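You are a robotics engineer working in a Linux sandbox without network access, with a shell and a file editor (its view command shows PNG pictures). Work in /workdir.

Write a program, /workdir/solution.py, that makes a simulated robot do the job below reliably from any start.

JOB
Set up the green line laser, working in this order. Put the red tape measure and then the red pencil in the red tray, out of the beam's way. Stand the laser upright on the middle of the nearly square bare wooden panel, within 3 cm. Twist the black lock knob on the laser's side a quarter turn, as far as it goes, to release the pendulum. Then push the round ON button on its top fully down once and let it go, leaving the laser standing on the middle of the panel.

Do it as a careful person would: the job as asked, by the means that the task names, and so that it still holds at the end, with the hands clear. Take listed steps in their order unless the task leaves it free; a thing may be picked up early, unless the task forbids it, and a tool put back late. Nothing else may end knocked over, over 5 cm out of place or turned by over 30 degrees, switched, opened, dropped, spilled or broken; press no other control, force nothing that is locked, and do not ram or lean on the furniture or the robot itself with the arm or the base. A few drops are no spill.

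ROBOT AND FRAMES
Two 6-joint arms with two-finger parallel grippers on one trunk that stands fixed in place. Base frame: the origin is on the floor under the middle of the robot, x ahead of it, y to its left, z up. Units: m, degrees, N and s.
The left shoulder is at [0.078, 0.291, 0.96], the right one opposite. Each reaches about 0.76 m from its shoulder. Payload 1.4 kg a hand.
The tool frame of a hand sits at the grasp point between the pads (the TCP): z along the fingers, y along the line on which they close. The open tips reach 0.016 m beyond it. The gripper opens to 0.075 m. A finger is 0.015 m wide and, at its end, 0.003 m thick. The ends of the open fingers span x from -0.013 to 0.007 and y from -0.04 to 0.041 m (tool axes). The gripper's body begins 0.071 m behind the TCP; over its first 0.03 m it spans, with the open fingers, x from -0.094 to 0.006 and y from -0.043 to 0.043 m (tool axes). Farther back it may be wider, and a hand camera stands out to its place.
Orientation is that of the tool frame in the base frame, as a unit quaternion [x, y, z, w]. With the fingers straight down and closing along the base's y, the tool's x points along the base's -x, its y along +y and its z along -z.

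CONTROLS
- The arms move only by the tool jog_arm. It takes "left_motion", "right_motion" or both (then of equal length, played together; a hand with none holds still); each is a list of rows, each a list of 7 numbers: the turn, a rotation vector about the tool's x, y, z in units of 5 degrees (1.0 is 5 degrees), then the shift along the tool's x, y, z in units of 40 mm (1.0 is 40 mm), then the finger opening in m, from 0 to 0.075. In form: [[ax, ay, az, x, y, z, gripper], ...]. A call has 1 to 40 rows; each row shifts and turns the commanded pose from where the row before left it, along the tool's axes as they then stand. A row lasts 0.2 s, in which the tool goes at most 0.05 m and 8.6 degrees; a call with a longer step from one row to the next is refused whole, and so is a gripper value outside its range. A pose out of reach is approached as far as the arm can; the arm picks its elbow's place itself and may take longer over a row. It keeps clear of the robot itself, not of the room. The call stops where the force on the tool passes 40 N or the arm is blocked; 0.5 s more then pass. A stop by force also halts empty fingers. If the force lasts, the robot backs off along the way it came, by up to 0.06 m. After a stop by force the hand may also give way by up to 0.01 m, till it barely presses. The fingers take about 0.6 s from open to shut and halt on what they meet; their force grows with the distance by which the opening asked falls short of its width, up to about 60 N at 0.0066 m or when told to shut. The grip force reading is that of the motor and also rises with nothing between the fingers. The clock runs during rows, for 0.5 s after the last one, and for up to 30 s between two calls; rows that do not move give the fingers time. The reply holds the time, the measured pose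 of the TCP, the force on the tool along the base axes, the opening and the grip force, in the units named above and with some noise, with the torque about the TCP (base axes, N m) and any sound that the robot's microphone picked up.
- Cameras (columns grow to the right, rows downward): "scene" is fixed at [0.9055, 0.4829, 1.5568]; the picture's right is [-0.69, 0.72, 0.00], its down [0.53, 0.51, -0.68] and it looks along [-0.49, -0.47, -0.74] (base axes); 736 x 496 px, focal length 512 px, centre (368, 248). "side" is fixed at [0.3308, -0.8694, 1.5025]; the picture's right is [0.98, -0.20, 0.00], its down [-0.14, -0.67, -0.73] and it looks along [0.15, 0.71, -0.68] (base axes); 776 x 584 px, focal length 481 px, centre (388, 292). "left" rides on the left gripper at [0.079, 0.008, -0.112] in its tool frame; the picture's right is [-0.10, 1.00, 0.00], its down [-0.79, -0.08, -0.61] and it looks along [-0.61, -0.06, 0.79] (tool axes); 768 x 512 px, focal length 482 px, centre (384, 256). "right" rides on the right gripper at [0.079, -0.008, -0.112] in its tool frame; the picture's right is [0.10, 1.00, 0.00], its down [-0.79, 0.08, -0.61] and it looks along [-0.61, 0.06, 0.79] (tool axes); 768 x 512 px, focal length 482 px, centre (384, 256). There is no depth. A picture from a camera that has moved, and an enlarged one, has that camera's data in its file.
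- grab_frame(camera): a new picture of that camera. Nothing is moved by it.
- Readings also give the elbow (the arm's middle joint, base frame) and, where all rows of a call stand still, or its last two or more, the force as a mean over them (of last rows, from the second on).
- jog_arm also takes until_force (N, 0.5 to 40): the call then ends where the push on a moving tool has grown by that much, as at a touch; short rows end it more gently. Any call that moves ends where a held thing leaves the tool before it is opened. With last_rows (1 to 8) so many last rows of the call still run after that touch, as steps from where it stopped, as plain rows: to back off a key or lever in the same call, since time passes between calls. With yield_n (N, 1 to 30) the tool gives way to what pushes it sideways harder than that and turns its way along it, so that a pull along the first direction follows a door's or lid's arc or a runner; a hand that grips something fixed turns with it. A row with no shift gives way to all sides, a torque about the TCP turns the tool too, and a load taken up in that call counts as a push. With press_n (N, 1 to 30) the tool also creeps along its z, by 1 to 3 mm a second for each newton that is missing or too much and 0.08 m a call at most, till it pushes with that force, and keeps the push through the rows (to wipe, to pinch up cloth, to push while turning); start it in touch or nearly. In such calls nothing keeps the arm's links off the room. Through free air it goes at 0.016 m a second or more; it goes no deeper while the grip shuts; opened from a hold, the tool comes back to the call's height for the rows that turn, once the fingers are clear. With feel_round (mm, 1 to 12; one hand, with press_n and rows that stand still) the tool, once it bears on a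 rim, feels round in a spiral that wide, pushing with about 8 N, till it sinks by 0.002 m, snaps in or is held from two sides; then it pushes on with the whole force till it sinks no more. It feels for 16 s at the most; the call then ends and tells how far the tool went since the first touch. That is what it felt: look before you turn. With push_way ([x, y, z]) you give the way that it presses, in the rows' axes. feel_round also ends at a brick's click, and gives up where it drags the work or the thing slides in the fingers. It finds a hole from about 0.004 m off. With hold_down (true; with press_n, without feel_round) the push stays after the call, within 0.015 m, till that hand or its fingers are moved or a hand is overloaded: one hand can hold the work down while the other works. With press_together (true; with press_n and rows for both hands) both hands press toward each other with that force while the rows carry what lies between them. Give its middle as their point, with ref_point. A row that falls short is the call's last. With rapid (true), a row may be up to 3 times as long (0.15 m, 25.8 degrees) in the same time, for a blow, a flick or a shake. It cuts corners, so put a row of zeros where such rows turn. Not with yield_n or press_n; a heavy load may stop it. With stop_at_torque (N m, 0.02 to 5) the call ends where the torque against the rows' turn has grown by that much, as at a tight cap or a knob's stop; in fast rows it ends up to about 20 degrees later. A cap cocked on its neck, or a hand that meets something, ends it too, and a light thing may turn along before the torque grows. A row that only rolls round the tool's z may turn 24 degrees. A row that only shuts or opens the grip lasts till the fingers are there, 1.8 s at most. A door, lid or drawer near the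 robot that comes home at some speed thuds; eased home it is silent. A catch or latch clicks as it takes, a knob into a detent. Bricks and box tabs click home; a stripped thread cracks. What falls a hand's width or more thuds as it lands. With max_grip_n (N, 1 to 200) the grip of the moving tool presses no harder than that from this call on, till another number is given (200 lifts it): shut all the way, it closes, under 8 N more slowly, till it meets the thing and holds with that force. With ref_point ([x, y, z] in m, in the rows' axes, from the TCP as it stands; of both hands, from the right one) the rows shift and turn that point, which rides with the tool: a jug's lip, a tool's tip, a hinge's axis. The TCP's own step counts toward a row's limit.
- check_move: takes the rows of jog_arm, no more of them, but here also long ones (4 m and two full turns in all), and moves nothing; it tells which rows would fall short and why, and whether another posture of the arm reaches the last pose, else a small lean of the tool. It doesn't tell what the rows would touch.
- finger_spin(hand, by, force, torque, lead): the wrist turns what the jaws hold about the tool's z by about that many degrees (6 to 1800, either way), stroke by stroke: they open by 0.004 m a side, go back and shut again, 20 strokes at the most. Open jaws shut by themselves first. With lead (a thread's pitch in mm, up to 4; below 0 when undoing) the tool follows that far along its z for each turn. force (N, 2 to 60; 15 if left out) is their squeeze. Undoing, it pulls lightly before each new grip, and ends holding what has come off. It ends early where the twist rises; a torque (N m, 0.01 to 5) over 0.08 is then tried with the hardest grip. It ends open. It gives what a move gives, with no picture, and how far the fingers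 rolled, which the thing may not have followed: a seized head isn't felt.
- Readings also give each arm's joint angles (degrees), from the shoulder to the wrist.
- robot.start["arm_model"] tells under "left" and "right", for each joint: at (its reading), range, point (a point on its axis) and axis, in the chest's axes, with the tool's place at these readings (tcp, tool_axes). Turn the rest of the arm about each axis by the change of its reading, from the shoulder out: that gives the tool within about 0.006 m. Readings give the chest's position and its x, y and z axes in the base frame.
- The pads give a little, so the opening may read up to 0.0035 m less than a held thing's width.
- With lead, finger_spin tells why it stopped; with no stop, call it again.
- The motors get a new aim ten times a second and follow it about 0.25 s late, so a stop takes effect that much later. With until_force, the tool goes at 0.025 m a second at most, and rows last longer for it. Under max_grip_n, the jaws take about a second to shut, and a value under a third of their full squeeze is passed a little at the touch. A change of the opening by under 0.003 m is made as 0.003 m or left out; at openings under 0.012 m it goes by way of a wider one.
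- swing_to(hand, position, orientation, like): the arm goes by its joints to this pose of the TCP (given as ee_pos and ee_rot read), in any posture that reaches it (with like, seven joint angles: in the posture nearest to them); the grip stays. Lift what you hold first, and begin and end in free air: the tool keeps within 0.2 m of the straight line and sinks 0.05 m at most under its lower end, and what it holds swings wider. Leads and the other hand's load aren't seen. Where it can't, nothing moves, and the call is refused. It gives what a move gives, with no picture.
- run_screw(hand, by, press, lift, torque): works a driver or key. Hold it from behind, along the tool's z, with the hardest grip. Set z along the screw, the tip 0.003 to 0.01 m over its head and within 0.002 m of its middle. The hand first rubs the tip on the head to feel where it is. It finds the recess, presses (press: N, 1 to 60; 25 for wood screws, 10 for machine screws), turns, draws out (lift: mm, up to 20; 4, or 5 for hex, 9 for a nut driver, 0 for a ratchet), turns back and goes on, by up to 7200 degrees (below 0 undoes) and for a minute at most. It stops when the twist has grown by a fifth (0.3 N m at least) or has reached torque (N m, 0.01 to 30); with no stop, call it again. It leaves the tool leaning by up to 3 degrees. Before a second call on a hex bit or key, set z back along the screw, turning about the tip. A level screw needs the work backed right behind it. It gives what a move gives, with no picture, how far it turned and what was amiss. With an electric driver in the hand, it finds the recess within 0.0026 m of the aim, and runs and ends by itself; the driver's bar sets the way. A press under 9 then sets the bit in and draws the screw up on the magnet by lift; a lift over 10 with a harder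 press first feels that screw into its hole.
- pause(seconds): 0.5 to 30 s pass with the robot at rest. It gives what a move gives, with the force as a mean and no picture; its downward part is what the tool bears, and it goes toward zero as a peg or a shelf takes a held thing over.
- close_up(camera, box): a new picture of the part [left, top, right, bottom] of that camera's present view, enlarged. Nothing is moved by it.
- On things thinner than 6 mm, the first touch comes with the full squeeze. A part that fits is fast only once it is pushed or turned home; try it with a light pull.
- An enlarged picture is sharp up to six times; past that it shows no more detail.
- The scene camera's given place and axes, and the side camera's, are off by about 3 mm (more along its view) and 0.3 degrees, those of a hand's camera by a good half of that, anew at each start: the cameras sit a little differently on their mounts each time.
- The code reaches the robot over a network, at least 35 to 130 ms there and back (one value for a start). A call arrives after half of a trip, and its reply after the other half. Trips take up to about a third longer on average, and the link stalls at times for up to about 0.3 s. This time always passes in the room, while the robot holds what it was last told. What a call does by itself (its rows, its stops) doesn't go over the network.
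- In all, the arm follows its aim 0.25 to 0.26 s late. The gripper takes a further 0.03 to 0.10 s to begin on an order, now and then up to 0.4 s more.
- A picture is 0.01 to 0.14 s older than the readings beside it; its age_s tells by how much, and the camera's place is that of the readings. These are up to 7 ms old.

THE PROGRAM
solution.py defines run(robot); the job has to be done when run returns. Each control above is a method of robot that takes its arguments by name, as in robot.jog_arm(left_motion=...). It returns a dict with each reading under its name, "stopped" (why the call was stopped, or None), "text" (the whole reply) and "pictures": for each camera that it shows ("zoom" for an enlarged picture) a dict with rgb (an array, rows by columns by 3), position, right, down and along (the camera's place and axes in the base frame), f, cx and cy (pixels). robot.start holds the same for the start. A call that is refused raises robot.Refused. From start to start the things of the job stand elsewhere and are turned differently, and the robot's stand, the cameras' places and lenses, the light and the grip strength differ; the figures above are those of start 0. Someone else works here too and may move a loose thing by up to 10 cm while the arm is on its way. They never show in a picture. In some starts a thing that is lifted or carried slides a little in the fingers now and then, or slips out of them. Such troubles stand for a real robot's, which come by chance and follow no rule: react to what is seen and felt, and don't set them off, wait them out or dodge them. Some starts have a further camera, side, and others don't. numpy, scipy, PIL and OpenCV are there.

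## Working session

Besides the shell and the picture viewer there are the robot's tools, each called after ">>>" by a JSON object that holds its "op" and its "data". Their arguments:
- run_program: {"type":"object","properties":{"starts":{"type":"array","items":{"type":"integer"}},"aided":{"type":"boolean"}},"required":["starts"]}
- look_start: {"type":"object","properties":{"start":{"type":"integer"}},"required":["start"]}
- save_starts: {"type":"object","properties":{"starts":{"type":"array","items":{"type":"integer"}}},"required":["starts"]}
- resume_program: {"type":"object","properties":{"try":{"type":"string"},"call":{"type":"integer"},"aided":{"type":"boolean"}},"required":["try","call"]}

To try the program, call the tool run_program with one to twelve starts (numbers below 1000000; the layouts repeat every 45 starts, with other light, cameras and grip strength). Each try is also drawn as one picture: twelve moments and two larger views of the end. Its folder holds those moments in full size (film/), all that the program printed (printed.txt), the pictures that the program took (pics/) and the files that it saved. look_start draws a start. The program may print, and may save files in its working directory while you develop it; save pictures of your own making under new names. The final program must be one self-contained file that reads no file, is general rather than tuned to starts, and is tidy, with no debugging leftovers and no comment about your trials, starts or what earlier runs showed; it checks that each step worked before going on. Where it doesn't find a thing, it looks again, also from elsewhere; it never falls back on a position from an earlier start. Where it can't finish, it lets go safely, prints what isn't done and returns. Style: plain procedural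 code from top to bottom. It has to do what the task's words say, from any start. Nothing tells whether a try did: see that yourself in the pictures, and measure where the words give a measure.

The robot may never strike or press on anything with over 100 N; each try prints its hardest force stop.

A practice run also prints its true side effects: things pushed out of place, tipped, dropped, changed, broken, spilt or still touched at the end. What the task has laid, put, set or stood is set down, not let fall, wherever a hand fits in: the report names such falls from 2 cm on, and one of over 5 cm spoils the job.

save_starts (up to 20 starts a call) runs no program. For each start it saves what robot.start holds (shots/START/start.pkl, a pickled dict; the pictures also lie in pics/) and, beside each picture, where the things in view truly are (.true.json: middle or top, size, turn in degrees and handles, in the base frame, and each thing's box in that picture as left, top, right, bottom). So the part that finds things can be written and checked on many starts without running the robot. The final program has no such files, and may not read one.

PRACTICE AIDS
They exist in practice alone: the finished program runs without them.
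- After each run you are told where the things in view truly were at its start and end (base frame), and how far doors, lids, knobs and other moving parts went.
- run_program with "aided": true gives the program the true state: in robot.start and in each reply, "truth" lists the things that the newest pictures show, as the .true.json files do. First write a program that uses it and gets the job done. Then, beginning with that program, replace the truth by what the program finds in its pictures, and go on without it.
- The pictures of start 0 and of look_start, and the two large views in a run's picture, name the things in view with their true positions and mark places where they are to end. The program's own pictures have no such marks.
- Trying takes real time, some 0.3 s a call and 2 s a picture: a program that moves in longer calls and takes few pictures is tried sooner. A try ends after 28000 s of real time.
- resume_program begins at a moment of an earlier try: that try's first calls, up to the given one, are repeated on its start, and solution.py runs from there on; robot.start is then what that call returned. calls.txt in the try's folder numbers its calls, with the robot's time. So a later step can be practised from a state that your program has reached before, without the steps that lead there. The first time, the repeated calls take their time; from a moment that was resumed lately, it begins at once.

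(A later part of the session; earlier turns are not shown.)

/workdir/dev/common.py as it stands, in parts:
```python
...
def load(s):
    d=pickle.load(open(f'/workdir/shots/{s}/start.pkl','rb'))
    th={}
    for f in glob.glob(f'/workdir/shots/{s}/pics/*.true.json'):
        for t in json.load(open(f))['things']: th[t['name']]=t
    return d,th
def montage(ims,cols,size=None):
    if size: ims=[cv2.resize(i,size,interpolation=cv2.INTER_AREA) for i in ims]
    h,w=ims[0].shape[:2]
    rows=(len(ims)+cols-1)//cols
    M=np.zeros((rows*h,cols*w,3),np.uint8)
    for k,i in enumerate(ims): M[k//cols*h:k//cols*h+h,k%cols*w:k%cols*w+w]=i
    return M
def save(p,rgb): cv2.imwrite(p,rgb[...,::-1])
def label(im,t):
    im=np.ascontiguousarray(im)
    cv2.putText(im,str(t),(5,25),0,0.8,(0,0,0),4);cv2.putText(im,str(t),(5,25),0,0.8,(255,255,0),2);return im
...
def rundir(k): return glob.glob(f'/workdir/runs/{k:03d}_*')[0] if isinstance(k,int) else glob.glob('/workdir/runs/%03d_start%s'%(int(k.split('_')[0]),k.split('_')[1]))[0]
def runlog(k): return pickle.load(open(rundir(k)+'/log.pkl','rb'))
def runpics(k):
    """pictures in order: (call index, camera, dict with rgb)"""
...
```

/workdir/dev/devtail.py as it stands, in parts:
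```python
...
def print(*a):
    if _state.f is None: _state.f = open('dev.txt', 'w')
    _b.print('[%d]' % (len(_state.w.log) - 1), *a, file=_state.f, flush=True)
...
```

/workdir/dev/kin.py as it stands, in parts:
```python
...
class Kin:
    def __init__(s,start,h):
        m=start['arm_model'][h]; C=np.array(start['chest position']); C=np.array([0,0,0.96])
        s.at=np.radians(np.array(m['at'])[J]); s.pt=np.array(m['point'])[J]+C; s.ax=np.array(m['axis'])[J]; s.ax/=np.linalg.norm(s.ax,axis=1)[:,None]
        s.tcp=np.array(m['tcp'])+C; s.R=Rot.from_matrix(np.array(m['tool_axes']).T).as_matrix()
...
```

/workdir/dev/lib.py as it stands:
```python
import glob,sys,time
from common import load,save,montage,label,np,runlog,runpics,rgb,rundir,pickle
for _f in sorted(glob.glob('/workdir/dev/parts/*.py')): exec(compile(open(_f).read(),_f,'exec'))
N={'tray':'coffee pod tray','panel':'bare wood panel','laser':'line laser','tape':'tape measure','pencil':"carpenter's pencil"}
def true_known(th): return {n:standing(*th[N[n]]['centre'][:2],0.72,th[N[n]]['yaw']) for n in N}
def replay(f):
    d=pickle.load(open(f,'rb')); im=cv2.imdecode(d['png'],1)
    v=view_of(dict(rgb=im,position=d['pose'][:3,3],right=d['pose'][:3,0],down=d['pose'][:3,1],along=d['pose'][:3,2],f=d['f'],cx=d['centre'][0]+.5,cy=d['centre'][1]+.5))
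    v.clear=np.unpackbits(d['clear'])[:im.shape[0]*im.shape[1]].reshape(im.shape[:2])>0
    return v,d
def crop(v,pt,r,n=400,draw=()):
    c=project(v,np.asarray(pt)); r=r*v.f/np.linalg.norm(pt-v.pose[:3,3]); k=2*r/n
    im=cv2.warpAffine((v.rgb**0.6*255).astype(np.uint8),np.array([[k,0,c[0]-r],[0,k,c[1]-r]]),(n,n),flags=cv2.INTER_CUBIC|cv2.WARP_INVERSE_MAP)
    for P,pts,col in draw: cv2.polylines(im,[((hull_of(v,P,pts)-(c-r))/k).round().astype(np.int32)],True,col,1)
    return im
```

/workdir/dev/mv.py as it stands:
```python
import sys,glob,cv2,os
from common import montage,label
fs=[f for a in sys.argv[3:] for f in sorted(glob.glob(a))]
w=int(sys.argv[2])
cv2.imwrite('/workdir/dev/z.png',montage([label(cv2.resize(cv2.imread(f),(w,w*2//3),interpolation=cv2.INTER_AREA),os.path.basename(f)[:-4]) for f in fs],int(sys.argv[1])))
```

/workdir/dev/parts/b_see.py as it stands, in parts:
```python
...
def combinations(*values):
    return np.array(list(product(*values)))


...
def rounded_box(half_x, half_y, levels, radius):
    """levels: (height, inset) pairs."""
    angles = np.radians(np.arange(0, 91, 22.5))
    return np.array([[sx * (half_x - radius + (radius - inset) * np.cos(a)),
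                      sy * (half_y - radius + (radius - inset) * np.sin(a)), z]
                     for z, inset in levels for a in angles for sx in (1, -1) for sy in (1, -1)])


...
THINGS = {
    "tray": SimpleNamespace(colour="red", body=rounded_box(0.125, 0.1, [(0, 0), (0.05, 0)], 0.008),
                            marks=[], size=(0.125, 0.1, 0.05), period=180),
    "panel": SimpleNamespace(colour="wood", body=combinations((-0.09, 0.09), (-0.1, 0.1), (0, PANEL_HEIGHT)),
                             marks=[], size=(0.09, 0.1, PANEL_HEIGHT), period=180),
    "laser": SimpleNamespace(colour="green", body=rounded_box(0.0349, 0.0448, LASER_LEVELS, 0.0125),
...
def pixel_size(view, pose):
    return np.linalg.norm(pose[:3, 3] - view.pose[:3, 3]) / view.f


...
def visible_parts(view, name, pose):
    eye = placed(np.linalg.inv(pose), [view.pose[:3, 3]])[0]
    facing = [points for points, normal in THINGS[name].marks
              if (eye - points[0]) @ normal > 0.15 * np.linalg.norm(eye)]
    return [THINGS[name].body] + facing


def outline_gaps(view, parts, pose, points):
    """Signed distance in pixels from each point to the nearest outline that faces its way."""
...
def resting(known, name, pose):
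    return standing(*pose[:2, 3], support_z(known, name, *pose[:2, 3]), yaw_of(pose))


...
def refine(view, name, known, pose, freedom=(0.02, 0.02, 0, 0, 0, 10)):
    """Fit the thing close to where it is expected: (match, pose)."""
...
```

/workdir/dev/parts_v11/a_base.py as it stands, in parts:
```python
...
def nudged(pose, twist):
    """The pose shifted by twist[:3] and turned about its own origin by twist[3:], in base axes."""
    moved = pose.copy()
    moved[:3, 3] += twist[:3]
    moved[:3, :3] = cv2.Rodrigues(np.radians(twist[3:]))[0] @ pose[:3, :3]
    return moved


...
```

```bash
cd /workdir/runs && cut -c1-150 012_start93/dev.txt | head -50; echo ======; grep -v 'located\|mount\|settle\| miss' 012_start104/dev.txt | cut -c1-190 | sed -n 6,75p
```

```text
[2] confirm tray f1649 0.54 [ 6.1  1.4 10.6  0.1] [ 0.5182 -0.4835  0.72  ] 73.8
[4] confirm panel f2448 0.51 [ 3.4 -2.7  5.9  0.1] [0.5261 0.0763 0.72  ] -9.4
[6] confirm laser f2916 0.91 [ 0.7 -1.   0.8  0.1] [0.4489 0.3709 0.7196] 62.1
[8] confirm tape f2936 1.0 [-0.4 -0.1 -0.3 69.7] [ 0.4395 -0.1694  0.72  ] 65.0
[10] confirm pencil f2916 0.98 [ 0.9  1.6  0.3 -0.2] [ 0.5748 -0.1693  0.72  ] 90.4
[24]   mount [ 0.75 -2.   -0.75]
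[24]   located 144 of 155
[24]   miss [-6.5 -7.1  1.7 -1.2 -3.3 -1.7]
[27]   mount [ 0.75 -2.   -0.75]
[27]   located 164 of 175
[27]   miss [-1.6  0.8  1.8 -0.1  0.1 -0.1]
[30]   mount [ 0.75 -2.   -0.75]
[30]   located 246 of 257
[30]   miss [-0.9  0.4  0.8 -0.6 -0.2  0.1]
[34]   mount [ 0.    0.5  -2.25]
[34]   located 164 of 178
[34]   miss [-4.5  0.2  0.4  0.3 -1.1  0.4]
[37]   mount [ 0.    0.75 -3.  ]
[37]   located 101 of 106
[37]   miss [-0.4 -0.4 -0.3 -0.3  0.2 -0. ]
[40]   mount [ 0.    0.5  -2.25]
[40]   located 154 of 160
[40]   miss [-0.  -0.3  0.8 -0.3 -0.2 -0.1]
[41] confirm tray f1624 0.53 [-0. -0.  0. -0.] [ 0.5182 -0.4835  0.72  ] 73.8
[42] confirm tape f2936 1.0 [ 0.  -0.   0.   0.1] [ 0.4395 -0.1694  0.72  ] 65.1
[42] plan tape right 0.4 24 [ 0.498 -0.436  0.724]
[45]   mount [ 0.    0.5  -2.25]
[45]   located 214 of 230
[45]   miss [ 0.4  0.1 -0.3  0.1  0.   0. ]
[45] confirm tape f482 1.0 [-0.9  0.4  0.   0.1] [ 0.4386 -0.169   0.72  ] 65.2
[48]   mount [ 0.    0.75 -3.  ]
[48]   located 154 of 177
[48]   miss [-0.2  1.3  0.4  0.1  0.   0.2]
[48] confirm tape f482 1.0 [-0.5  0.1  0.   0.2] [ 0.438 -0.169  0.72 ] 65.4
[51]   mount [ 0.    0.75 -3.  ]
[51]   located 146 of 161
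[51]   miss [0.1 0.7 0.1 0.  0.  0. ]
[51] confirm tape f482 0.55 [0.1 0.1 0.  0.1] [ 0.4381 -0.1688  0.72  ] 65.5
[53] confirm tray f1624 0.53 [ 0. -0.  0.  0.] [ 0.5182 -0.4835  0.72  ] 73.8
[54] confirm tape f2936 1.0 [ 1.5 -0.4  0.  -0.3] [ 0.4395 -0.1694  0.72  ] 65.2
[54] plan tape right 0.4 24 [ 0.498 -0.436  0.724]
[57]   mount [ 0.    0.75 -3.  ]
[57]   located 214 of 229
[57]   miss [-0.7  0.4  0.4  0.  -0.   0.1]
[57] confirm tape f482 1.0 [-0.9  0.3  0.  -0.1] [ 0.4386 -0.1691  0.72  ] 65.0
[60]   mount [ 0.    0.75 -3.  ]
[60]   located 158 of 187
[60]   miss [-0.1  0.5  0.2  0.   0.   0.1]
[60] confirm tape f482 1.0 [-0.4 -0.   0.  -0.2] [ 0.4382 -0.1692  0.72  ] 64.9
[63]   mount [ 0.    0.75 -3.  ]
======
[40] confirm tray f1013 0.88 [-0.2  0.   0.   0. ] [ 0.5765 -0.5019  0.72  ] -9.1
[41] confirm tape f2750 1.0 [-0. -0.  0.  0.] [ 0.5661 -0.3119  0.72  ] 29.4
[41] plan tape right 0.8 -24 [ 0.521 -0.471  0.724]
[44] confirm tape f482 1.0 [-0.6 -0.5  0.   1.1] [ 0.5655 -0.3124  0.72  ] 30.5
[47] confirm tape f482 1.0 [-0.   0.8  0.  -0.7] [ 0.5655 -0.3117  0.72  ] 29.8
[50] confirm tape f482 1.0 [-0.2 -0.4  0.   0.2] [ 0.5653 -0.3121  0.72  ] 30.0
[52] width tape 0.0673 [-0.6 -0.5  0.4]
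[55] carried 0.0673 [-3.9 -0.4 -1.5]
[58] down [ 5.  -1.5  6.  -0.5 -0.6  0.1] [-5.0, 1.3, 2.1] 0.0673
[59] relaxed [ 4.9 -1.6  6.3 -0.4 -0.6 -0.1] [-3.7, 1.8, 0.9]
[63] confirm tape f482 1.0 [ 0.8  1.3 -6.3 -0.5] [ 0.5267 -0.4712  0.724 ] 5.3
[65] confirm tray f1013 0.69 [-3.4  0.4  0.   0.1] [ 0.5731 -0.5016  0.72  ] -9.0
[66] confirm pencil f2768 0.98 [0.2 0.3 0.  0.1] [ 0.6914 -0.153   0.72  ] 80.6
[66] plan pencil right 4.1 -45 [ 0.564 -0.556  0.724]
[69] confirm pencil f482 0.93 [ 0.2  2.2  0.  -0.2] [ 0.6916 -0.1509  0.72  ] 80.4
[72] confirm pencil f482 0.99 [ 0.7 -1.5  0.   0.2] [ 0.6922 -0.1523  0.72  ] 80.6
[75] confirm pencil f482 0.99 [-0.1  0.2  0.   0.1] [ 0.6921 -0.1521  0.72  ] 80.7
[82] width pencil 0.0 [-9.6  0.6 -2. ]
[83] pinch failed [-2.3  2.3  0.3]
[86] confirm tray f1016 0.88 [ 3.4 -0.4  0.  -0.1] [ 0.5765 -0.5019  0.72  ] -9.1
[87] confirm pencil f2752 0.65 [ 11.6  -4.    0.  -11.2] [ 0.7037 -0.1561  0.72  ] 69.6
[87] plan pencil right 3.8 -49 [ 0.568 -0.556  0.724]
[90] confirm pencil f482 0.94 [-0.2 -0.1  0.   0. ] [ 0.7035 -0.1561  0.72  ] 69.6
[93] confirm pencil f482 0.99 [1.  0.8 0.  0.1] [ 0.7046 -0.1553  0.72  ] 69.7
[96] confirm pencil f482 0.98 [ 0.1 -0.   0.  -0. ] [ 0.7047 -0.1553  0.72  ] 69.7
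[100] width pencil 0.0 [-10.4  -4.6  -4.1]
[101] pinch failed [-0.9 -1.5  0.4]
[104] confirm tray f1013 0.88 [ 0. -0.  0.  0.] [ 0.5765 -0.5019  0.72  ] -9.1
[105] confirm pencil f2750 0.58 [ 2.6 -0.9  0.  -3. ] [ 0.7073 -0.1562  0.72  ] 66.7
[107] confirm pencil f2768 0.58 [ 1.4 -1.   0.6 -0.6] [ 0.7072 -0.1563  0.72  ] 66.7
[108] confirm pencil f2752 0.13 [-5.4  4.5  0.  -7.3] [-0.7029  0.2328  0.72  ] 83.0
[110] confirm pencil f2389 0.06 [ 0.7  1.6  0.  -9.8] [ 0.8892 -0.3869  0.72  ] 0.2
[113] confirm pencil f2768 0.62 [ 1.2 -1.   0.6  0. ] [ 0.7073 -0.1562  0.72  ] 66.7
[113] plan pencil right 3.7 -46 [ 0.568 -0.556  0.724]
[116] confirm pencil f482 0.95 [-0.6  2.   0.  -0. ] [ 0.7067 -0.1543  0.72  ] 66.7
[119] confirm pencil f482 0.97 [ 1.  -1.4  0.   0.2] [ 0.7077 -0.1557  0.72  ] 66.8
[122] confirm pencil f482 1.0 [ 0.1  0.2  0.  -0.4] [ 0.7078 -0.1555  0.72  ] 66.4
[125] width pencil 0.0 [-11.   -1.7  -3.8]
[126] pinch failed [-4.3 -0.2 -1.9]
[129] confirm tray f1013 0.88 [-0. -0.  0.  0.] [ 0.5765 -0.5019  0.72  ] -9.1
[130] confirm pencil f2750 0.16 [ -3.3 -12.4   0.    1.1] [ 0.7045 -0.1679  0.72  ] 67.6
[132] confirm pencil f2768 0.15 [ -3.6 -12.3   0.2  -0. ] [ 0.704  -0.1692  0.72  ] 67.6
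[133] confirm pencil f2752 0.09 [  3.8   7.7   0.  -10.9] [-0.6937  0.2361  0.72  ] 79.4
[135] confirm pencil f2374 0.06 [ 0.4  1.8 -0.1 -9.9] [ 0.8899 -0.3868  0.72  ] 0.1
[138] confirm pencil f2752 0.61 [ 1.  -0.8  0.4  0.1] [ 0.7088 -0.1574  0.72  ] 67.3
[138] plan pencil right 3.9 -46 [ 0.568 -0.556  0.724]
[141] confirm pencil f482 0.99 [-0.4  3.2  0.   0.2] [ 0.7084 -0.1542  0.72  ] 67.5
[144] confirm pencil f482 1.0 [ 0.5 -2.5  0.  -0.2] [ 0.7089 -0.1567  0.72  ] 67.3
[147] confirm pencil f482 1.0 [ 0.8  0.5  0.  -0.1] [ 0.7097 -0.1562  0.72  ] 67.2
[151] width pencil 0.0 [-17.2  -3.4  -5.6]
[152] pinch failed [-0.6  0.8 -0.3]
[155] confirm tray f1013 0.88 [-0.  0.  0. -0.] [ 0.5765 -0.5019  0.72  ] -9.1
[156] confirm pencil f2768 0.17 [ -3.4 -12.2   0.    1.4] [ 0.7063 -0.1684  0.72  ] 68.5
[158] confirm pencil f2768 0.16 [ -3.  -12.3   0.3  -0.5] [ 0.7059 -0.1696  0.72  ] 68.5
[159] confirm pencil f2752 0.13 [-5.4  4.6  0.  -7.3] [-0.7029  0.2329  0.72  ] 83.0
[161] confirm pencil f2389 0.06 [ 0.7  1.6  0.  -9.9] [ 0.8892 -0.3869  0.72  ] 0.1
[164] confirm pencil f2768 0.59 [ 1.3 -1.1  0.3 -0.4] [ 0.7104 -0.1581  0.72  ] 68.4
[165] confirm pencil f2752 0.13 [-5.6  4.4  0.  -7.3] [-0.7029  0.233   0.72  ] 83.1
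[167] confirm pencil f2387 0.99 [-1.7 -3.6 -0.2  0.2] [ 0.7045 -0.1587  0.72  ] 68.4
[167] plan pencil right 3.7 -48 [ 0.568 -0.556  0.724]
[170] confirm pencil f482 0.92 [5.8 3.7 0.  0. ] [ 0.7103 -0.155   0.72  ] 68.4
[173] confirm pencil f482 0.96 [ 0.9 -2.4  0.   0.1] [ 0.7111 -0.1573  0.72  ] 68.5
[176] confirm pencil f482 0.95 [-0.5  0.2  0.  -0.5] [ 0.7107 -0.1571  0.72  ] 68.0
[184] width pencil 0.0 [-13.9  -3.3  -5.3]
[185] pinch failed [-1.5 -1.1 -1.4]
[188] confirm tray f1013 0.88 [0. 0. 0. 0.] [ 0.5765 -0.5019  0.72  ] -9.1
[189] confirm pencil f2768 0.14 [ -2.9 -12.4   0.    1.5] [ 0.7078 -0.1695  0.72  ] 69.5
[191] confirm pencil f2768 0.14 [ -2.8 -12.5   0.1  -0.9] [ 0.7076 -0.1703  0.72  ] 69.7
[192] confirm pencil f2752 0.09 [  3.5   7.4   0.  -10.9] [-0.6938  0.236   0.72  ] 79.4
[194] confirm pencil f2389 0.08 [ 47.   -0.1   0.  -10.7] [ 0.9506 -0.3859  0.72  ] 0.9
```

```bash
cd /workdir/dev && grep STOP ../runs/012_start104/dev.txt | cut -c1-250; python mv.py 3 500 '../runs/012_start93/v051*' '../runs/012_start93/v002*' '../runs/012_start104/v075*' '../runs/012_start104/v105*' '../runs/012_start104/v130*' '../runs/012_start104/v065*'
```

```text
[214]   STOP None True [-2.7, -0.9, 1.6] [ 8. 83. 29. 31. 20. 25.]
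[256]   STOP stopped in row 1 (right hand): the force on the tool passed its limit at 40 N (the readings are from after the stop); the commanded pose is now the measured one False [7.3, 1.9, -2.0] [12. 71. 54. 24. 30. 40.]
```

View /workdir/dev/z.png

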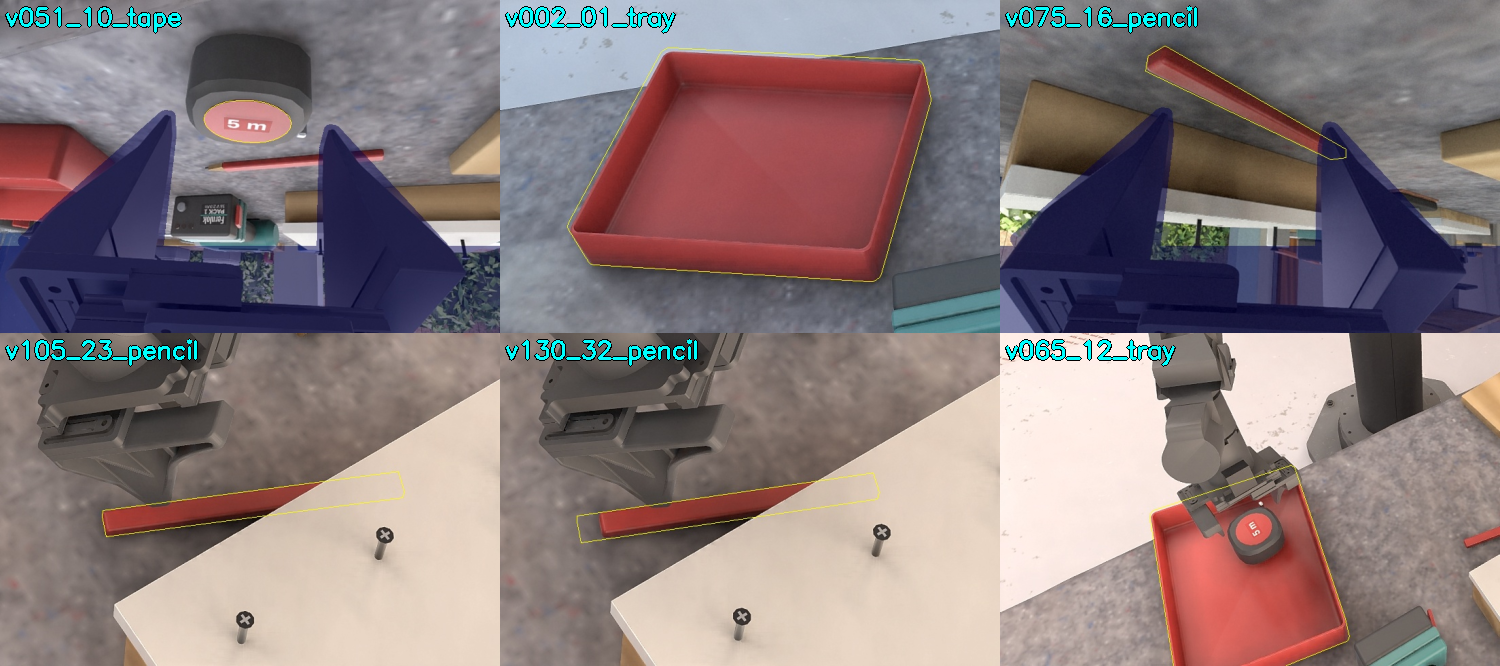

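```bash
cd /workdir/dev && grep -v 'located\|mount' ../runs/012_start104/dev.txt | cut -c1-150 | awk -F'[][]' '$2>=207 && $2<=220 || $2>=246' ; python - <<'E'
from lib import *
for n in N: print(n,set(tuple(load(s)[1][N[n]]['size']) for s in range(45)))
L=runlog('12_104')
print(L[214][2]['text'][:400])
for i in range(252,258): print(i,L[i][0],len(L[i][1].get('right_motion',[])),np.round(L[i][1].get('right_motion',[0])[0],2),L[i][2]['right_ee_pos'],L[i][2]['right_wrist_force'],L[i][2]['right_grip_width'])
E
for s in 94 119; do grep -v 'located\|mount\|settle\| miss' ../runs/012_start$s/dev.txt | cut -c1-150 | awk -F'[][]' '$2>=55'; done
```

```text
[209]   miss [-0.6 -0.1  0.1  0.  -0.1 -0. ]
[209] confirm pencil f482 1.0 [ 0.3  0.2  0.  -0.1] [ 0.7124 -0.1577  0.72  ] 69.3
[210]    settle [ 0.8  0.6 -0.6] [ 0.04  0.22 -0.42  0.07 -0.    0.39]
[211]    settle [-16.2  -4.7  -7.7] [-0.01  1.31  0.11  0.86  0.11  0.01]
[212]    settle [0.8 0.6 0.9] [-0.02 -0.6   1.13 -0.86  0.05  0.14]
[213] width pencil 0.0 [-9.1  1.7  0.5]
[214]   STOP None True [-2.7, -0.9, 1.6] [ 8. 83. 29. 31. 20. 25.]
[214] pinch failed [-12.3   0.5  -1.4]
[217] confirm tray f1013 0.88 [ 0.  0.  0. -0.] [ 0.5765 -0.5019  0.72  ] -9.1
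[218] confirm pencil f2768 0.17 [ -7.  -10.8   0.   -1. ] [ 0.7054 -0.1685  0.72  ] 68.3
[220] confirm pencil f2768 0.45 [ -4.8 -15.9   0.1  -0.4] [ 0.7102 -0.1564  0.72  ] 68.1
[246]   miss [ 0.6 -2.   1.8 -0.1 -0.1 -0.2]
[246] confirm pencil f482 0.86 [-0.8 -1.9  0.  -0.1] [ 0.6554 -0.0845  0.72  ] 89.4
[247]    settle [21.4  1.2  2.9] [ 0.74  0.55 -4.46  2.76  0.96 -0.1 ]
[248]    settle [20.9  2.   3.8] [ 0.77  0.9  -5.58  4.1   0.42 -0.01]
[249]    settle [19.9  3.4  4.5] [ 0.64  0.92 -5.64  4.17  0.23  0.12]
[250]    settle [18.7  3.7  6. ] [ 0.52  0.29 -4.39  3.23 -0.06 -0.52]
[251]    settle [16.7  4.9  7.2] [ 0.25  0.37 -4.55  3.67  0.11  0.12]
[253]    settle [10.1  6.  -5.3] [ 0.21  2.81 -5.94  2.23  0.79  0.56]
[254]    settle [ 4.9  7.5 -1.7] [-0.1   2.52 -5.67  3.   -0.31 -0.43]
[256]   STOP stopped in row 1 (right hand): the force on the tool passed its limit at 40 N (the readings are from after the stop); the commanded pose 
[256] width pencil 0.0263 [-5.3  6.8  1.6]
[257] pinch failed [-5.6  3.9  1.1]
tray {(0.25, 0.2, 0.05)}
panel {(0.18, 0.2, 0.018)}
laser {(0.074, 0.094, 0.1)}
tape {(0.074, 0.068, 0.035)}
pencil {(0.173, 0.012, 0.008)}
time_s: 239.2
left_ee_pos: [0.2599, 0.3916, 1.0341]
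left_ee_rot: [-0.219, 0.964, 0.023, 0.146]
left_wrist_force: [1.0, 0.0, -0.4]
left_mean force: [0.3, -0.3, 0.06]
left_moment: [0.02, 0.03, 0.01]
left_grip_width: 0.075
left_gripper_force: 0.0
left_joint angles: [-25.5, -15.9, 0.0, 105.2, 73.7, 88.9, 0.3]
left_elbow: [0.0132, 0.2771, 1.2139]
right_ee_pos: [0.7036, -0.1668, 0.7552]
right_ee_rot: [-
252 jog_arm 2 [-0.07  0.01 -0.04  0.17  0.1   0.13  0.05] [0.6326, -0.1359, 0.741] [-0.2, -9.1, 12.3] 0.0475
253 jog_arm 4 [0.04 0.05 0.08 0.3  0.1  0.29 0.05] [0.6375, -0.1299, 0.7396] [-9.0, -12.3, 18.3] 0.0477
254 jog_arm 1 [-0.25 -0.18 -0.28 -0.09  0.1   0.04  0.05] [0.6392, -0.1236, 0.7403] [-3.4, -10.8, 15.9] 0.0476
255 jog_arm 1 [ 0.18  0.12  0.26  0.08 -0.08 -0.04  0.05] [0.6393, -0.1236, 0.7399] [-7.2, -11.0, 17.2] 0.0476
256 jog_arm 4 [-0.  0.  0. -0.  0.  0.  0.] [0.6446, -0.1153, 0.7448] [7.3, 1.9, -2.0] 0.0263
257 jog_arm 4 [-0.    0.   -0.    0.    0.   -0.    0.05] [0.647, -0.1169, 0.7455] [6.7, 1.9, 0.9] 0.0482
[55] carried 0.0673 [ 2.4 -0.3  1.8]
[57] down [ 1.2 -0.3  0.2 -0.2 -0.2 -0.1] [-1.2, 1.1, 1.4] 0.0673
[58] relaxed [ 1.5 -0.1  0.  -0.2 -0.2  0.1] [1.1, -1.8, 2.7]
[62] confirm tape f482 0.54 [ 5.6  9.1 -0.  -0.7] [ 0.4891 -0.5442  0.724 ] -71.2
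[64] confirm tray f2034 0.55 [ 2.5 -3.7  0.  -0. ] [ 0.489  -0.5051  0.72  ] 124.5
[65] confirm pencil f2326 0.99 [ 0.   0.1  0.  -0. ] [ 0.6074 -0.2271  0.72  ] 65.9
[65] plan pencil right 1.8 -106 [ 0.516 -0.486  0.724]
[68] confirm pencil f482 1.0 [ 0.5 -0.3  0.  -0. ] [ 0.6079 -0.2274  0.72  ] 65.9
[71] confirm pencil f482 0.96 [2.  4.4 0.  0. ] [ 0.6099 -0.223   0.72  ] 65.9
[74] confirm pencil f482 0.97 [-0.2 -0.3  0.   0. ] [ 0.6097 -0.2234  0.72  ] 65.9
[80] width pencil 0.0107 [-0.6 -0.2 -1.5]
[83] carried 0.0107 [-1.3  0.4 -0.5]
[85] down [-0.   1.   1.1  0.   0.1 -0.1] [-3.0, 1.5, 4.7] 0.0107
[86] relaxed [ 0.1  1.2  1.9 -0.1  0.1 -0.2] [0.9, -0.2, 2.6]
[91] confirm pencil f482 0.0 [ 0.   0.  -1.9 -0. ] [ 0.5162 -0.4853  0.724 ] -55.7
[94] confirm panel f1496 0.46 [ 0.2 -1.6  0.  -0. ] [0.4635 0.0071 0.72  ] 7.1
[95] confirm laser f2310 0.85 [0.1 0.1 0.2 0. ] [0.6097 0.1898 0.7198] -125.5
[95] off centre 0.234
[95] plan laser left 0.7 -2 [0.464 0.007 0.738]
[98] confirm laser f482 0.86 [-0.3 -0.2 -0.  -0.2] [0.6095 0.1896 0.7198] -125.7
[101] confirm laser f482 0.85 [ 0.1  0.1 -0.1  0.2] [0.6096 0.1896 0.7197] -125.5
[104] confirm laser f482 0.85 [-0.1  0.2 -0.1  0.1] [0.6095 0.1898 0.7196] -125.4
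[107] width laser 0.0699 [-1.  -0.4 -0.9]
[110] hold 0.78 [-0.2 -0.3 -1.5  0.1  0.1 -0.3] 0.0699
[114] hold 0.52 [ 2.  -1.9 -6.9 -1.6 -1.9 -0.3] 0.0699
[114] carried 0.0699 [-0.1  1.3 -3. ]
[117] down [ 0.5 -0.8  7.1 -0.2 -0.2  0. ] [-2.6, 3.1, 2.2] 0.0699
[118] relaxed [ 0.  -0.8  6.9 -0.1 -0.2  0.2] [2.3, -0.6, -1.6]
[122] confirm panel f1503 0.41 [ 2.2  1.3  0.  -0. ] [0.4657 0.0084 0.72  ] 7.1
[124] confirm panel f1506 0.44 [ 1.2  3.8  6.1 -0.3] [0.4634 0.0085 0.72  ] 7.1
[125] confirm laser f2326 0.84 [ 3.9 -2.2 -8.1  0.1] [0.4677 0.0039 0.7368] -127.3
[125] off centre 0.0062
[125] twist left 8 0.2900446332290805
[128] confirm laser f482 0.7 [ 1.   0.8  0.1 -0.4] [0.4687 0.0047 0.7369] -127.7
[131] confirm laser f482 0.78 [-0.3 -0.5  0.5  0.1] [0.4683 0.0042 0.7374] -127.6
[134] confirm laser f482 0.85 [ 0.4 -1.2 -0.2 -0.4] [0.4687 0.003  0.7371] -128.0
[135] fin -45
[137] width fin 0.0074 [ 0.5 -0.3 -0.4]
[139] turned [-2.8 -2.9  3.  -0.2  0.1 -0.3] 0.0078 [-5.2, 3.5, 6.9] [-0.11, 0.49, -0.17]
[145] confirm laser f482 0.73 [ 1.6  0.7  0.4 -0.5] [0.4703 0.0038 0.7375] -128.5
[145] fin 45
[147] confirm panel f1496 0.46 [ 0.6 -1.8  0.  -0. ] [0.464  0.0067 0.72  ] 7.1
[148] confirm laser f2326 0.85 [-1.4 -1.5 -0.8 -1.2] [0.4689 0.0023 0.7367] -129.7
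[148] off centre 0.0066
[148] press right 165 15 0.4951304615156872
[151] confirm laser f482 1.0 [ 1.   1.3  1.7 -0.3] [0.4699 0.0036 0.7383] -130.0
[154] confirm laser f482 0.99 [-0.5 -0.1 -0.3 -0. ] [0.4694 0.0035 0.738 ] -130.0
[157] confirm laser f482 0.98 [-0.1  0.2  0.2  0.1] [0.4692 0.0038 0.7382] -129.9
[164]   HEARD click
[164] pushed True [ 1.3  1.  -2.6  0.5 -0.7  0.1] [5.1, 3.7, 4.3]
[165] pushed 1 [ 0.9  1.  -3.5  0.8 -1.1  0.1] [-2.1, -2.0, 4.3]
[170] confirm laser f482 0.95 [ 0.5 -0.4 -0.1 -0. ] [0.4698 0.0034 0.7381] -130.0
[170] lamp 0.98 0.13
[172] confirm panel f1503 0.4 [-0.2  1.3  0.   0. ] [0.4638 0.008  0.72  ] 7.1
[174] confirm panel f1506 0.45 [ 1.4  2.4  6.3 -0.2] [0.464  0.0069 0.72  ] 7.1
[175] confirm laser f2326 0.81 [-0.9 -1.3 -1.7  0.2] [0.4689 0.0021 0.7364] -129.7
[175] off centre 0.0068
[59] width tape 0.0673 [-0.7  1.5 -0.5]
[62] carried 0.0673 [ 0.5  0.4 -0.6]
[64] down [ 3.7 -1.3  3.1 -0.5 -0.9  0.1] [-5.4, 1.5, 2.8] 0.0673
[65] relaxed [ 3.9 -0.6  3.  -0.5 -0.9  0.2] [3.0, -2.6, 3.1]
[69] confirm tape f482 0.71 [-0.2 -0.4 -3.  -0.4] [ 0.573  -0.5484  0.724 ] -13.4
[71] confirm tray f1735 0.56 [ 0.  0.  0. -0.] [ 0.5284 -0.5264  0.72  ] 1.8
[72] confirm pencil f2986 0.88 [-0.1 -0.   0.   0. ] [ 0.631  -0.1368  0.72  ] -8.8
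[72] plan pencil right 0.7 11 [ 0.527 -0.482  0.724]
[75] confirm pencil f482 1.0 [ 0.2 -0.6  0.  -0.1] [ 0.6311 -0.1374  0.72  ] -8.9
[78] confirm pencil f482 0.97 [ 4.9 -0.9  0.  -0. ] [ 0.636  -0.1383  0.72  ] -8.9
[81] confirm pencil f482 0.97 [-0.2  0.1  0.   0. ] [ 0.6358 -0.1382  0.72  ] -8.9
[86] width pencil 0.0108 [-1.   0.6 -0.9]
[88] carried 0.0108 [-1.4 -0.  -1.7]
[90] down [ 0.3 -1.   0.8  0.   0.  -0.1] [-5.2, 2.5, 5.9] 0.0108
[91] relaxed [ 0.4 -0.6  1.   0.   0.  -0.1] [-1.3, 1.0, 3.3]
[96] confirm pencil f482 0.0 [ 0.  0. -1.  0.] [ 0.5274 -0.4831  0.724 ] 1.7
[99] confirm panel f1546 0.78 [-0.   0.1  0.  -0. ] [0.5825 0.0729 0.72  ] 53.3
[100] confirm laser f2572 0.94 [-0.  0. -0. -0.] [0.504  0.2796 0.7215] 75.6
[100] off centre 0.2211
[100] plan laser left 5.4 -83 [0.484 0.281 0.72 ]
[103] confirm laser f482 1.0 [-1.8  0.  -1.2 -0.1] [0.5022 0.2797 0.7202] 75.4
[106] confirm laser f482 0.95 [ 0.1 -0.5 -0.2  0.1] [0.5023 0.2792 0.72  ] 75.5
[109] confirm laser f482 0.94 [-0.1  0.1  0.5 -0.1] [0.5022 0.2793 0.7205] 75.4
[112] width laser 0.0699 [-0.6  0.4 -1.7]
[115] hold 0.62 [-1.3  0.9 -2.3  0.8  0.5 -0. ] 0.0699
[119] hold 0.83 [-0.3 -0.3  0.4 -0.3  0.4  0.2] 0.0699
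[119] carried 0.0699 [ 1.4  4.7 -2.3]
[122] down [ 0.3 -0.3 -0.4  0.1 -0.  -0.3] [1.4, -0.4, -1.2] 0.0699
[123] relaxed [-0.6 -0.  -1.2  0.2  0.3 -0.4] [-7.0, -1.0, 1.2]
[127] confirm panel f1546 0.79 [0. 0. 0. 0.] [0.5825 0.0729 0.72  ] 53.3
[128] confirm laser f2761 0.99 [ 2.7 -0.2  2.9  0. ] [0.4858 0.2815 0.7217] -7.9
[128] off centre 0.2299
[128] plan laser left 0.6 -67 [0.582 0.073 0.738]
[131] confirm laser f482 0.95 [-1.5 -0.1 -1.7 -0.3] [0.4843 0.2814 0.7199] -8.1
[134] confirm laser f482 0.94 [0.2 0.6 1.  0.2] [0.4845 0.282  0.7209] -7.9
[137] confirm laser f482 0.93 [-0.1 -0.4 -0.7 -0.1] [0.4844 0.2816 0.7203] -8.0
[141] width laser 0.0699 [-0.6 -0.1 -0.6]
[144] hold 0.83 [ 0.8  0.3 -1.6  0.2 -0.1 -0.7] 0.0699
[148] hold 0.62 [ 0.1  0.1  0.2  0.  -0.2  0.2] 0.0699
[148] carried 0.0699 [8.  5.5 1.7]
[151] down [ 0.3 -0.2  0.6 -0.1  0.   0.1] [1.3, -0.8, -0.2] 0.0699
[152] relaxed [-0.4  0.3 -0.7 -0.1  0.1  0.2] [-5.0, 2.1, 1.4]
[156] confirm panel f1546 0.54 [ 1.2 -0.9  0.   0. ] [0.5837 0.072  0.72  ] 53.3
[157] confirm laser f2710 0.87 [1.  0.  2.3 0.3] [0.5829 0.0731 0.7397] -74.5
[157] off centre 0.0014
[157] twist right 10 0.00714191172444525
[160] confirm laser f482 0.82 [-2.5 -1.3 -1.5 -1.2] [0.5804 0.0719 0.7382] -75.8
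[163] confirm laser f482 0.94 [ 0.7  1.  -0.4  1.3] [0.581  0.0729 0.7378] -74.5
[166] confirm laser f482 0.93 [-0.1  0.5 -0.5  0.1] [0.5809 0.0733 0.7373] -74.4
[170] fin -45
[172] width fin 0.0076 [ 1.1  0.3 -0.1]
[174] turned [ 0.7 -2.8  1.5 -1.  -0.5 -0.1] 0.0076 [0.8, -0.1, 3.2] [-0.28, 0.09, 0.03]
[180] confirm laser f482 0.82 [-0.5 -2.2  0.4 -1. ] [0.5804 0.0712 0.7377] -75.3
[180] fin 45
[182] confirm panel f1546 0.54 [0.1 0.1 0.  0. ] [0.5838 0.0721 0.72  ] 53.3
[183] confirm laser f2710 0.91 [2.3 1.9 1.8 0.3] [0.5828 0.0731 0.7395] -75.0
[183] off centre 0.0014
[183] press left 60 30 1.5182213091936825
[186] confirm laser f482 0.79 [-1.3 -0.3 -0.8  0.1] [0.5815 0.0728 0.7387] -75.0
[189] confirm laser f482 0.74 [0.2 1.3 0.3 0.1] [0.5817 0.0741 0.7389] -74.9
[192] confirm laser f482 0.69 [-0.1 -0.6 -0.  -0. ] [0.5816 0.0735 0.7389] -74.9
[197]   HEARD click
[197] pushed True [ 0.4 -0.1 -3.3  0.  -0.1 -0. ] [4.5, -2.7, 6.6]
[198] pushed 1 [ 0.5 -0.2 -4.1  0.  -0.2 -0. ] [4.9, -2.1, 11.7]
[203] confirm laser f482 0.55 [ 0.3 -0.4  0.1 -0.1] [0.5819 0.0731 0.739 ] -75.0
[203] lamp 1.0 0.33
[205] confirm panel f1546 0.47 [-0.2  2.1  0.  -0.1] [0.5836 0.0742 0.72  ] 53.3
[206] confirm laser f2710 0.88 [ 1.4 -0.1  0.8  0.1] [0.5832 0.073  0.7398] -75.0
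[206] off centre 0.0012
```

```bash
cd /workdir/dev && python - <<'E'
from lib import *
L=runlog('12_104'); t=L[214][2]['text']; print(t[t.index('reach')-200:][:400])
print([j['range'] for j in L[0][2]['arm_model']['right']['joints']] if 'joints' in L[0][2]['arm_model']['right'] else L[0][2]['arm_model']['right'])
ims=[]
for k,idx in (('12_94',(91,92)),('12_119',(96,97))):
    L,ps=runpics(k)
    for i,c,p in ps:
        if i in idx: ims.append(label(cv2.resize(cv2.imread(p['file'])[...,::-1],(600,400)),'%s %d'%(k,i)))
for f in ('12_94/v114','12_119/v115'):
    ims.append(cv2.resize(cv2.imread(glob.glob(rundir(f.split('/')[0])+'/'+f.split('/')[1]+'*')[0])[...,::-1],(600,400)))
save('z.png',montage(ims,2))
E
```

```text
_moment: [-0.02, -0.01, -0.02]
right_grip_width: 0.0485
right_gripper_force: 0.0
right_joint angles: [8.4, 82.5, 0.0, 28.9, 27.8, 71.0, -23.6]
right_elbow: [0.3391, -0.2592, 0.9949]
right hand out of reach, approached as far as the arm can: row 1 (row 1: the arm is stretched; short by 0.0 m and 5.0 degrees)
right joints allow a turn about the tool's z of: [10.0, -90.0]
chest position: [0.0001, -0.
{'at': [-34.1, 5.01, 0.0, 98.11, 76.66, 90.66, -34.05], 'range': [[-148.0, 173.0], [-88.0, 118.0], [0.0, 0.0], [2.0, 175.0], [-88.0, 88.0], [2.0, 178.0], [-118.0, 118.0]], 'point': [[0.06, -0.3, -0.0409], [0.0766, -0.3112, 0.0], [0.0766, -0.3112, 0.0], [0.0957, -0.3241, 0.263], [0.3045, -0.4655, 0.2658], [0.3374, -0.4879, 0.1919], [0.3046, -0.4661, 0.1565]], 'axis': [[0.0, 0.0, 1.0], [0.5607, 0.828, 0.0], [0.0, 0.0, 0.0], [0.5607, 0.828, 0.0], [0.5607, 0.828, 0.0], [-0.828, 0.5607, -0.0037], [-0.0034, -0.0117, -0.9999]], 'slides': [False, False, False, False, False, False, False], 'tcp': [0.2602, -0.4676, 0.0256], 'tool_axes': [[-1.0, 0.001, 0.0034], [0.001, 0.9999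, -0.0117], [-0.0034, -0.0117, -0.9999]]}
```

View /workdir/dev/z.png

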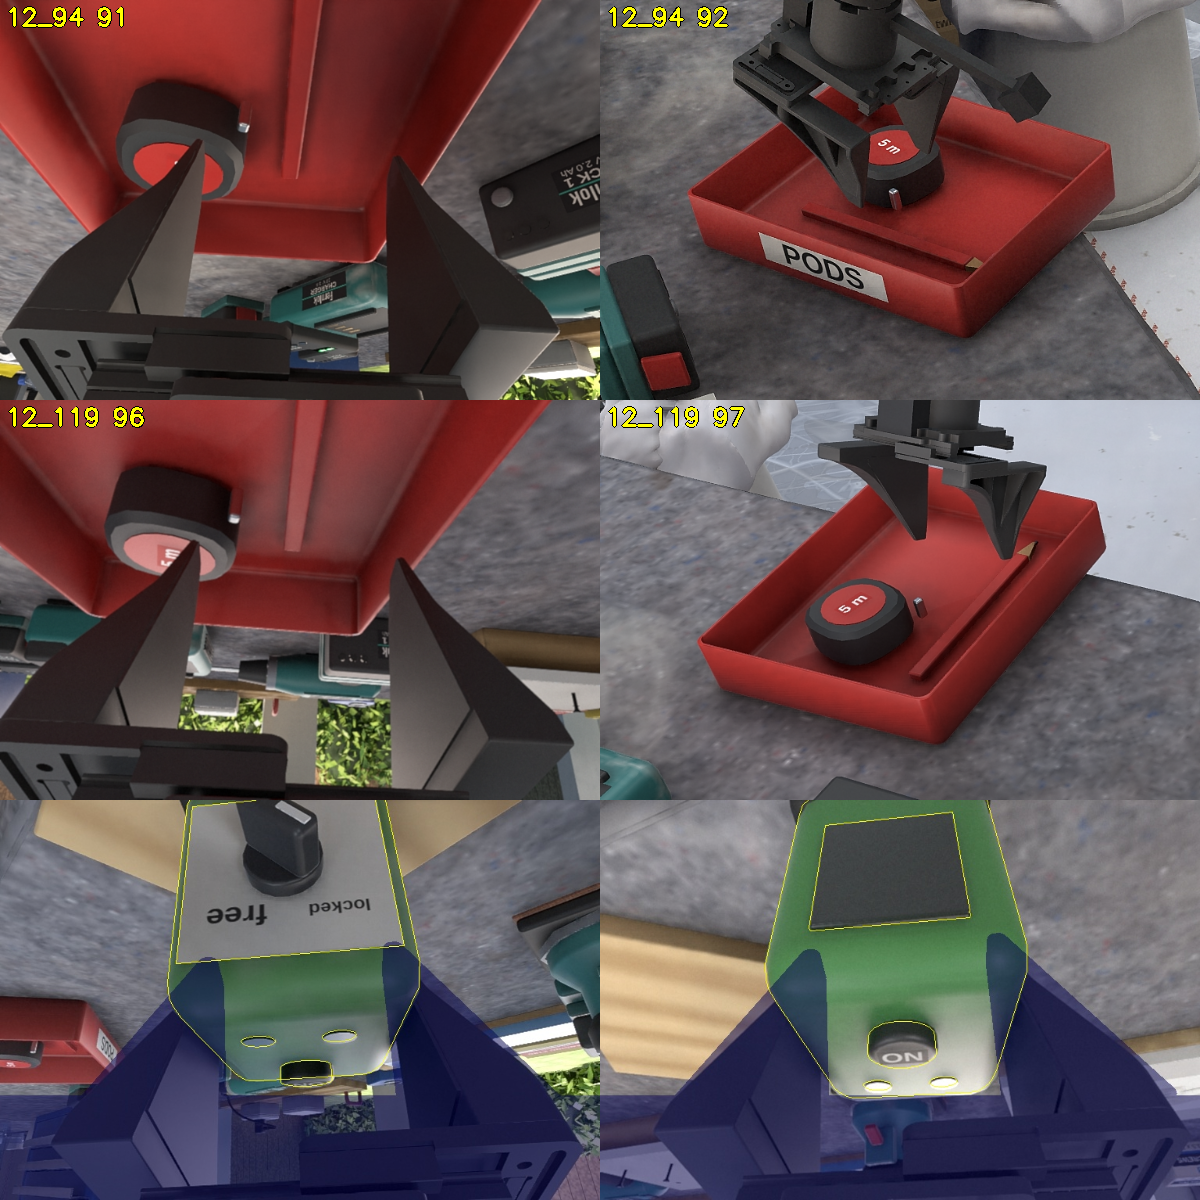

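```bash
cd /workdir/dev && export OMP_NUM_THREADS=1 && cat > t6.py <<'E'
from lib import *
import lib
name=sys.argv[1]
def setm(x):
    if name=='tray': THINGS[name].body=np.r_[rounded_box(x[0],x[1],[(0,0)],x[5]),rounded_box(x[2],x[3],[(x[4],0)],x[5])]
    else: THINGS[name].body=combinations((-x[0],x[0]),(-x[1],x[1]),(x[2],x[3]))
x0=np.array([.125,.1,.125,.1,.05,.008] if name=='tray' else [.09,.1,0,.018]); setm(x0); V=[]
for f in sorted(sum([glob.glob('/workdir/runs/%03d_*/r00[24]*.pkl'%int(k)) for k in sys.argv[2:]],[])):
    v,d=replay(f)
    if d['name']!=name: continue
    keep={}; _o=outline_points
    def _w(*a): keep['p']=_o(*a); return keep['p']
    lib.outline_points=_w
    m,P=refine(v,name,d['known'],resting({},name,d['prior'])); lib.outline_points=_o
    V.append((v,P,keep['p'][::len(keep['p'])//400+1])); print(f[14:],round(m,2))
sp=np.array([.01,.01,.002,.01,.01,3]); n=len(x0)
def res(x,w):
    setm(x0+(x[:n]-1)/1000); out=[]
    for i,(v,P,p) in enumerate(V):
        s=x[n+6*i:][:6]-1
        g=outline_gaps(v,visible_parts(v,name,P),nudged(P,s*sp),p)/max(w/pixel_size(v,P),1)
        out+= [0.3*g/np.sqrt(1+g*g),s]
    return np.concatenate(out+[(x[:n]-1)/5])
x=np.ones(n+6*len(V))
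for w in (.003,.0012,.0006): x=least_squares(res,x,args=(w,),diff_step=1e-3,max_nfev=40).x
print((x0*1000+x[:n]-1).round(1)); print(((x[n:].reshape(-1,6)-1)*sp*[1000,1000,1000,1,1,1]).round(1))
E
python t6.py tray 11 12; python t6.py panel 11 12
```

```text
011_start1/r002_01.pkl 0.55
011_start45/r002_01.pkl 0.54
012_start104/r002_01.pkl 0.88
012_start119/r002_01.pkl 0.55
012_start93/r002_01.pkl 0.54
012_start94/r002_01.pkl 0.55
[124.7  99.8 125.1 100.1  45.9   8.5]
[[-1.7 -0.7 -2.2  0.  -0.   0.1]
 [ 0.4  0.3  0.1 -0.  -0.  -0.1]
 [-3.3  0.1 -0.3 -0.  -0.   0.1]
 [ 2.8  3.   3.8 -0.   0.  -0. ]
 [-1.1 -0.  -2.4  0.  -0.   0. ]
 [ 0.4  2.   1.6 -0.   0.   0. ]]
011_start1/r004_02.pkl 0.43
011_start45/r004_02.pkl 0.61
012_start104/r004_02.pkl 0.5
012_start119/r004_02.pkl 0.8
012_start93/r004_02.pkl 0.51
012_start94/r004_02.pkl 0.51
[89.4 99.4  0.4 16.4]
[[-6.6  0.8 -3.  -0.  -0.   0.1]
 [ 0.4 -0.7 -0.8 -0.  -0.   0. ]
 [ 1.5 -1.3  1.5  0.   0.  -0. ]
 [ 2.6  0.4  2.8 -0.   0.  -0. ]
 [ 0.4 -0.7 -0.5  0.  -0.   0. ]
 [ 0.6  0.8  0.1 -0.  -0.  -0. ]]
```

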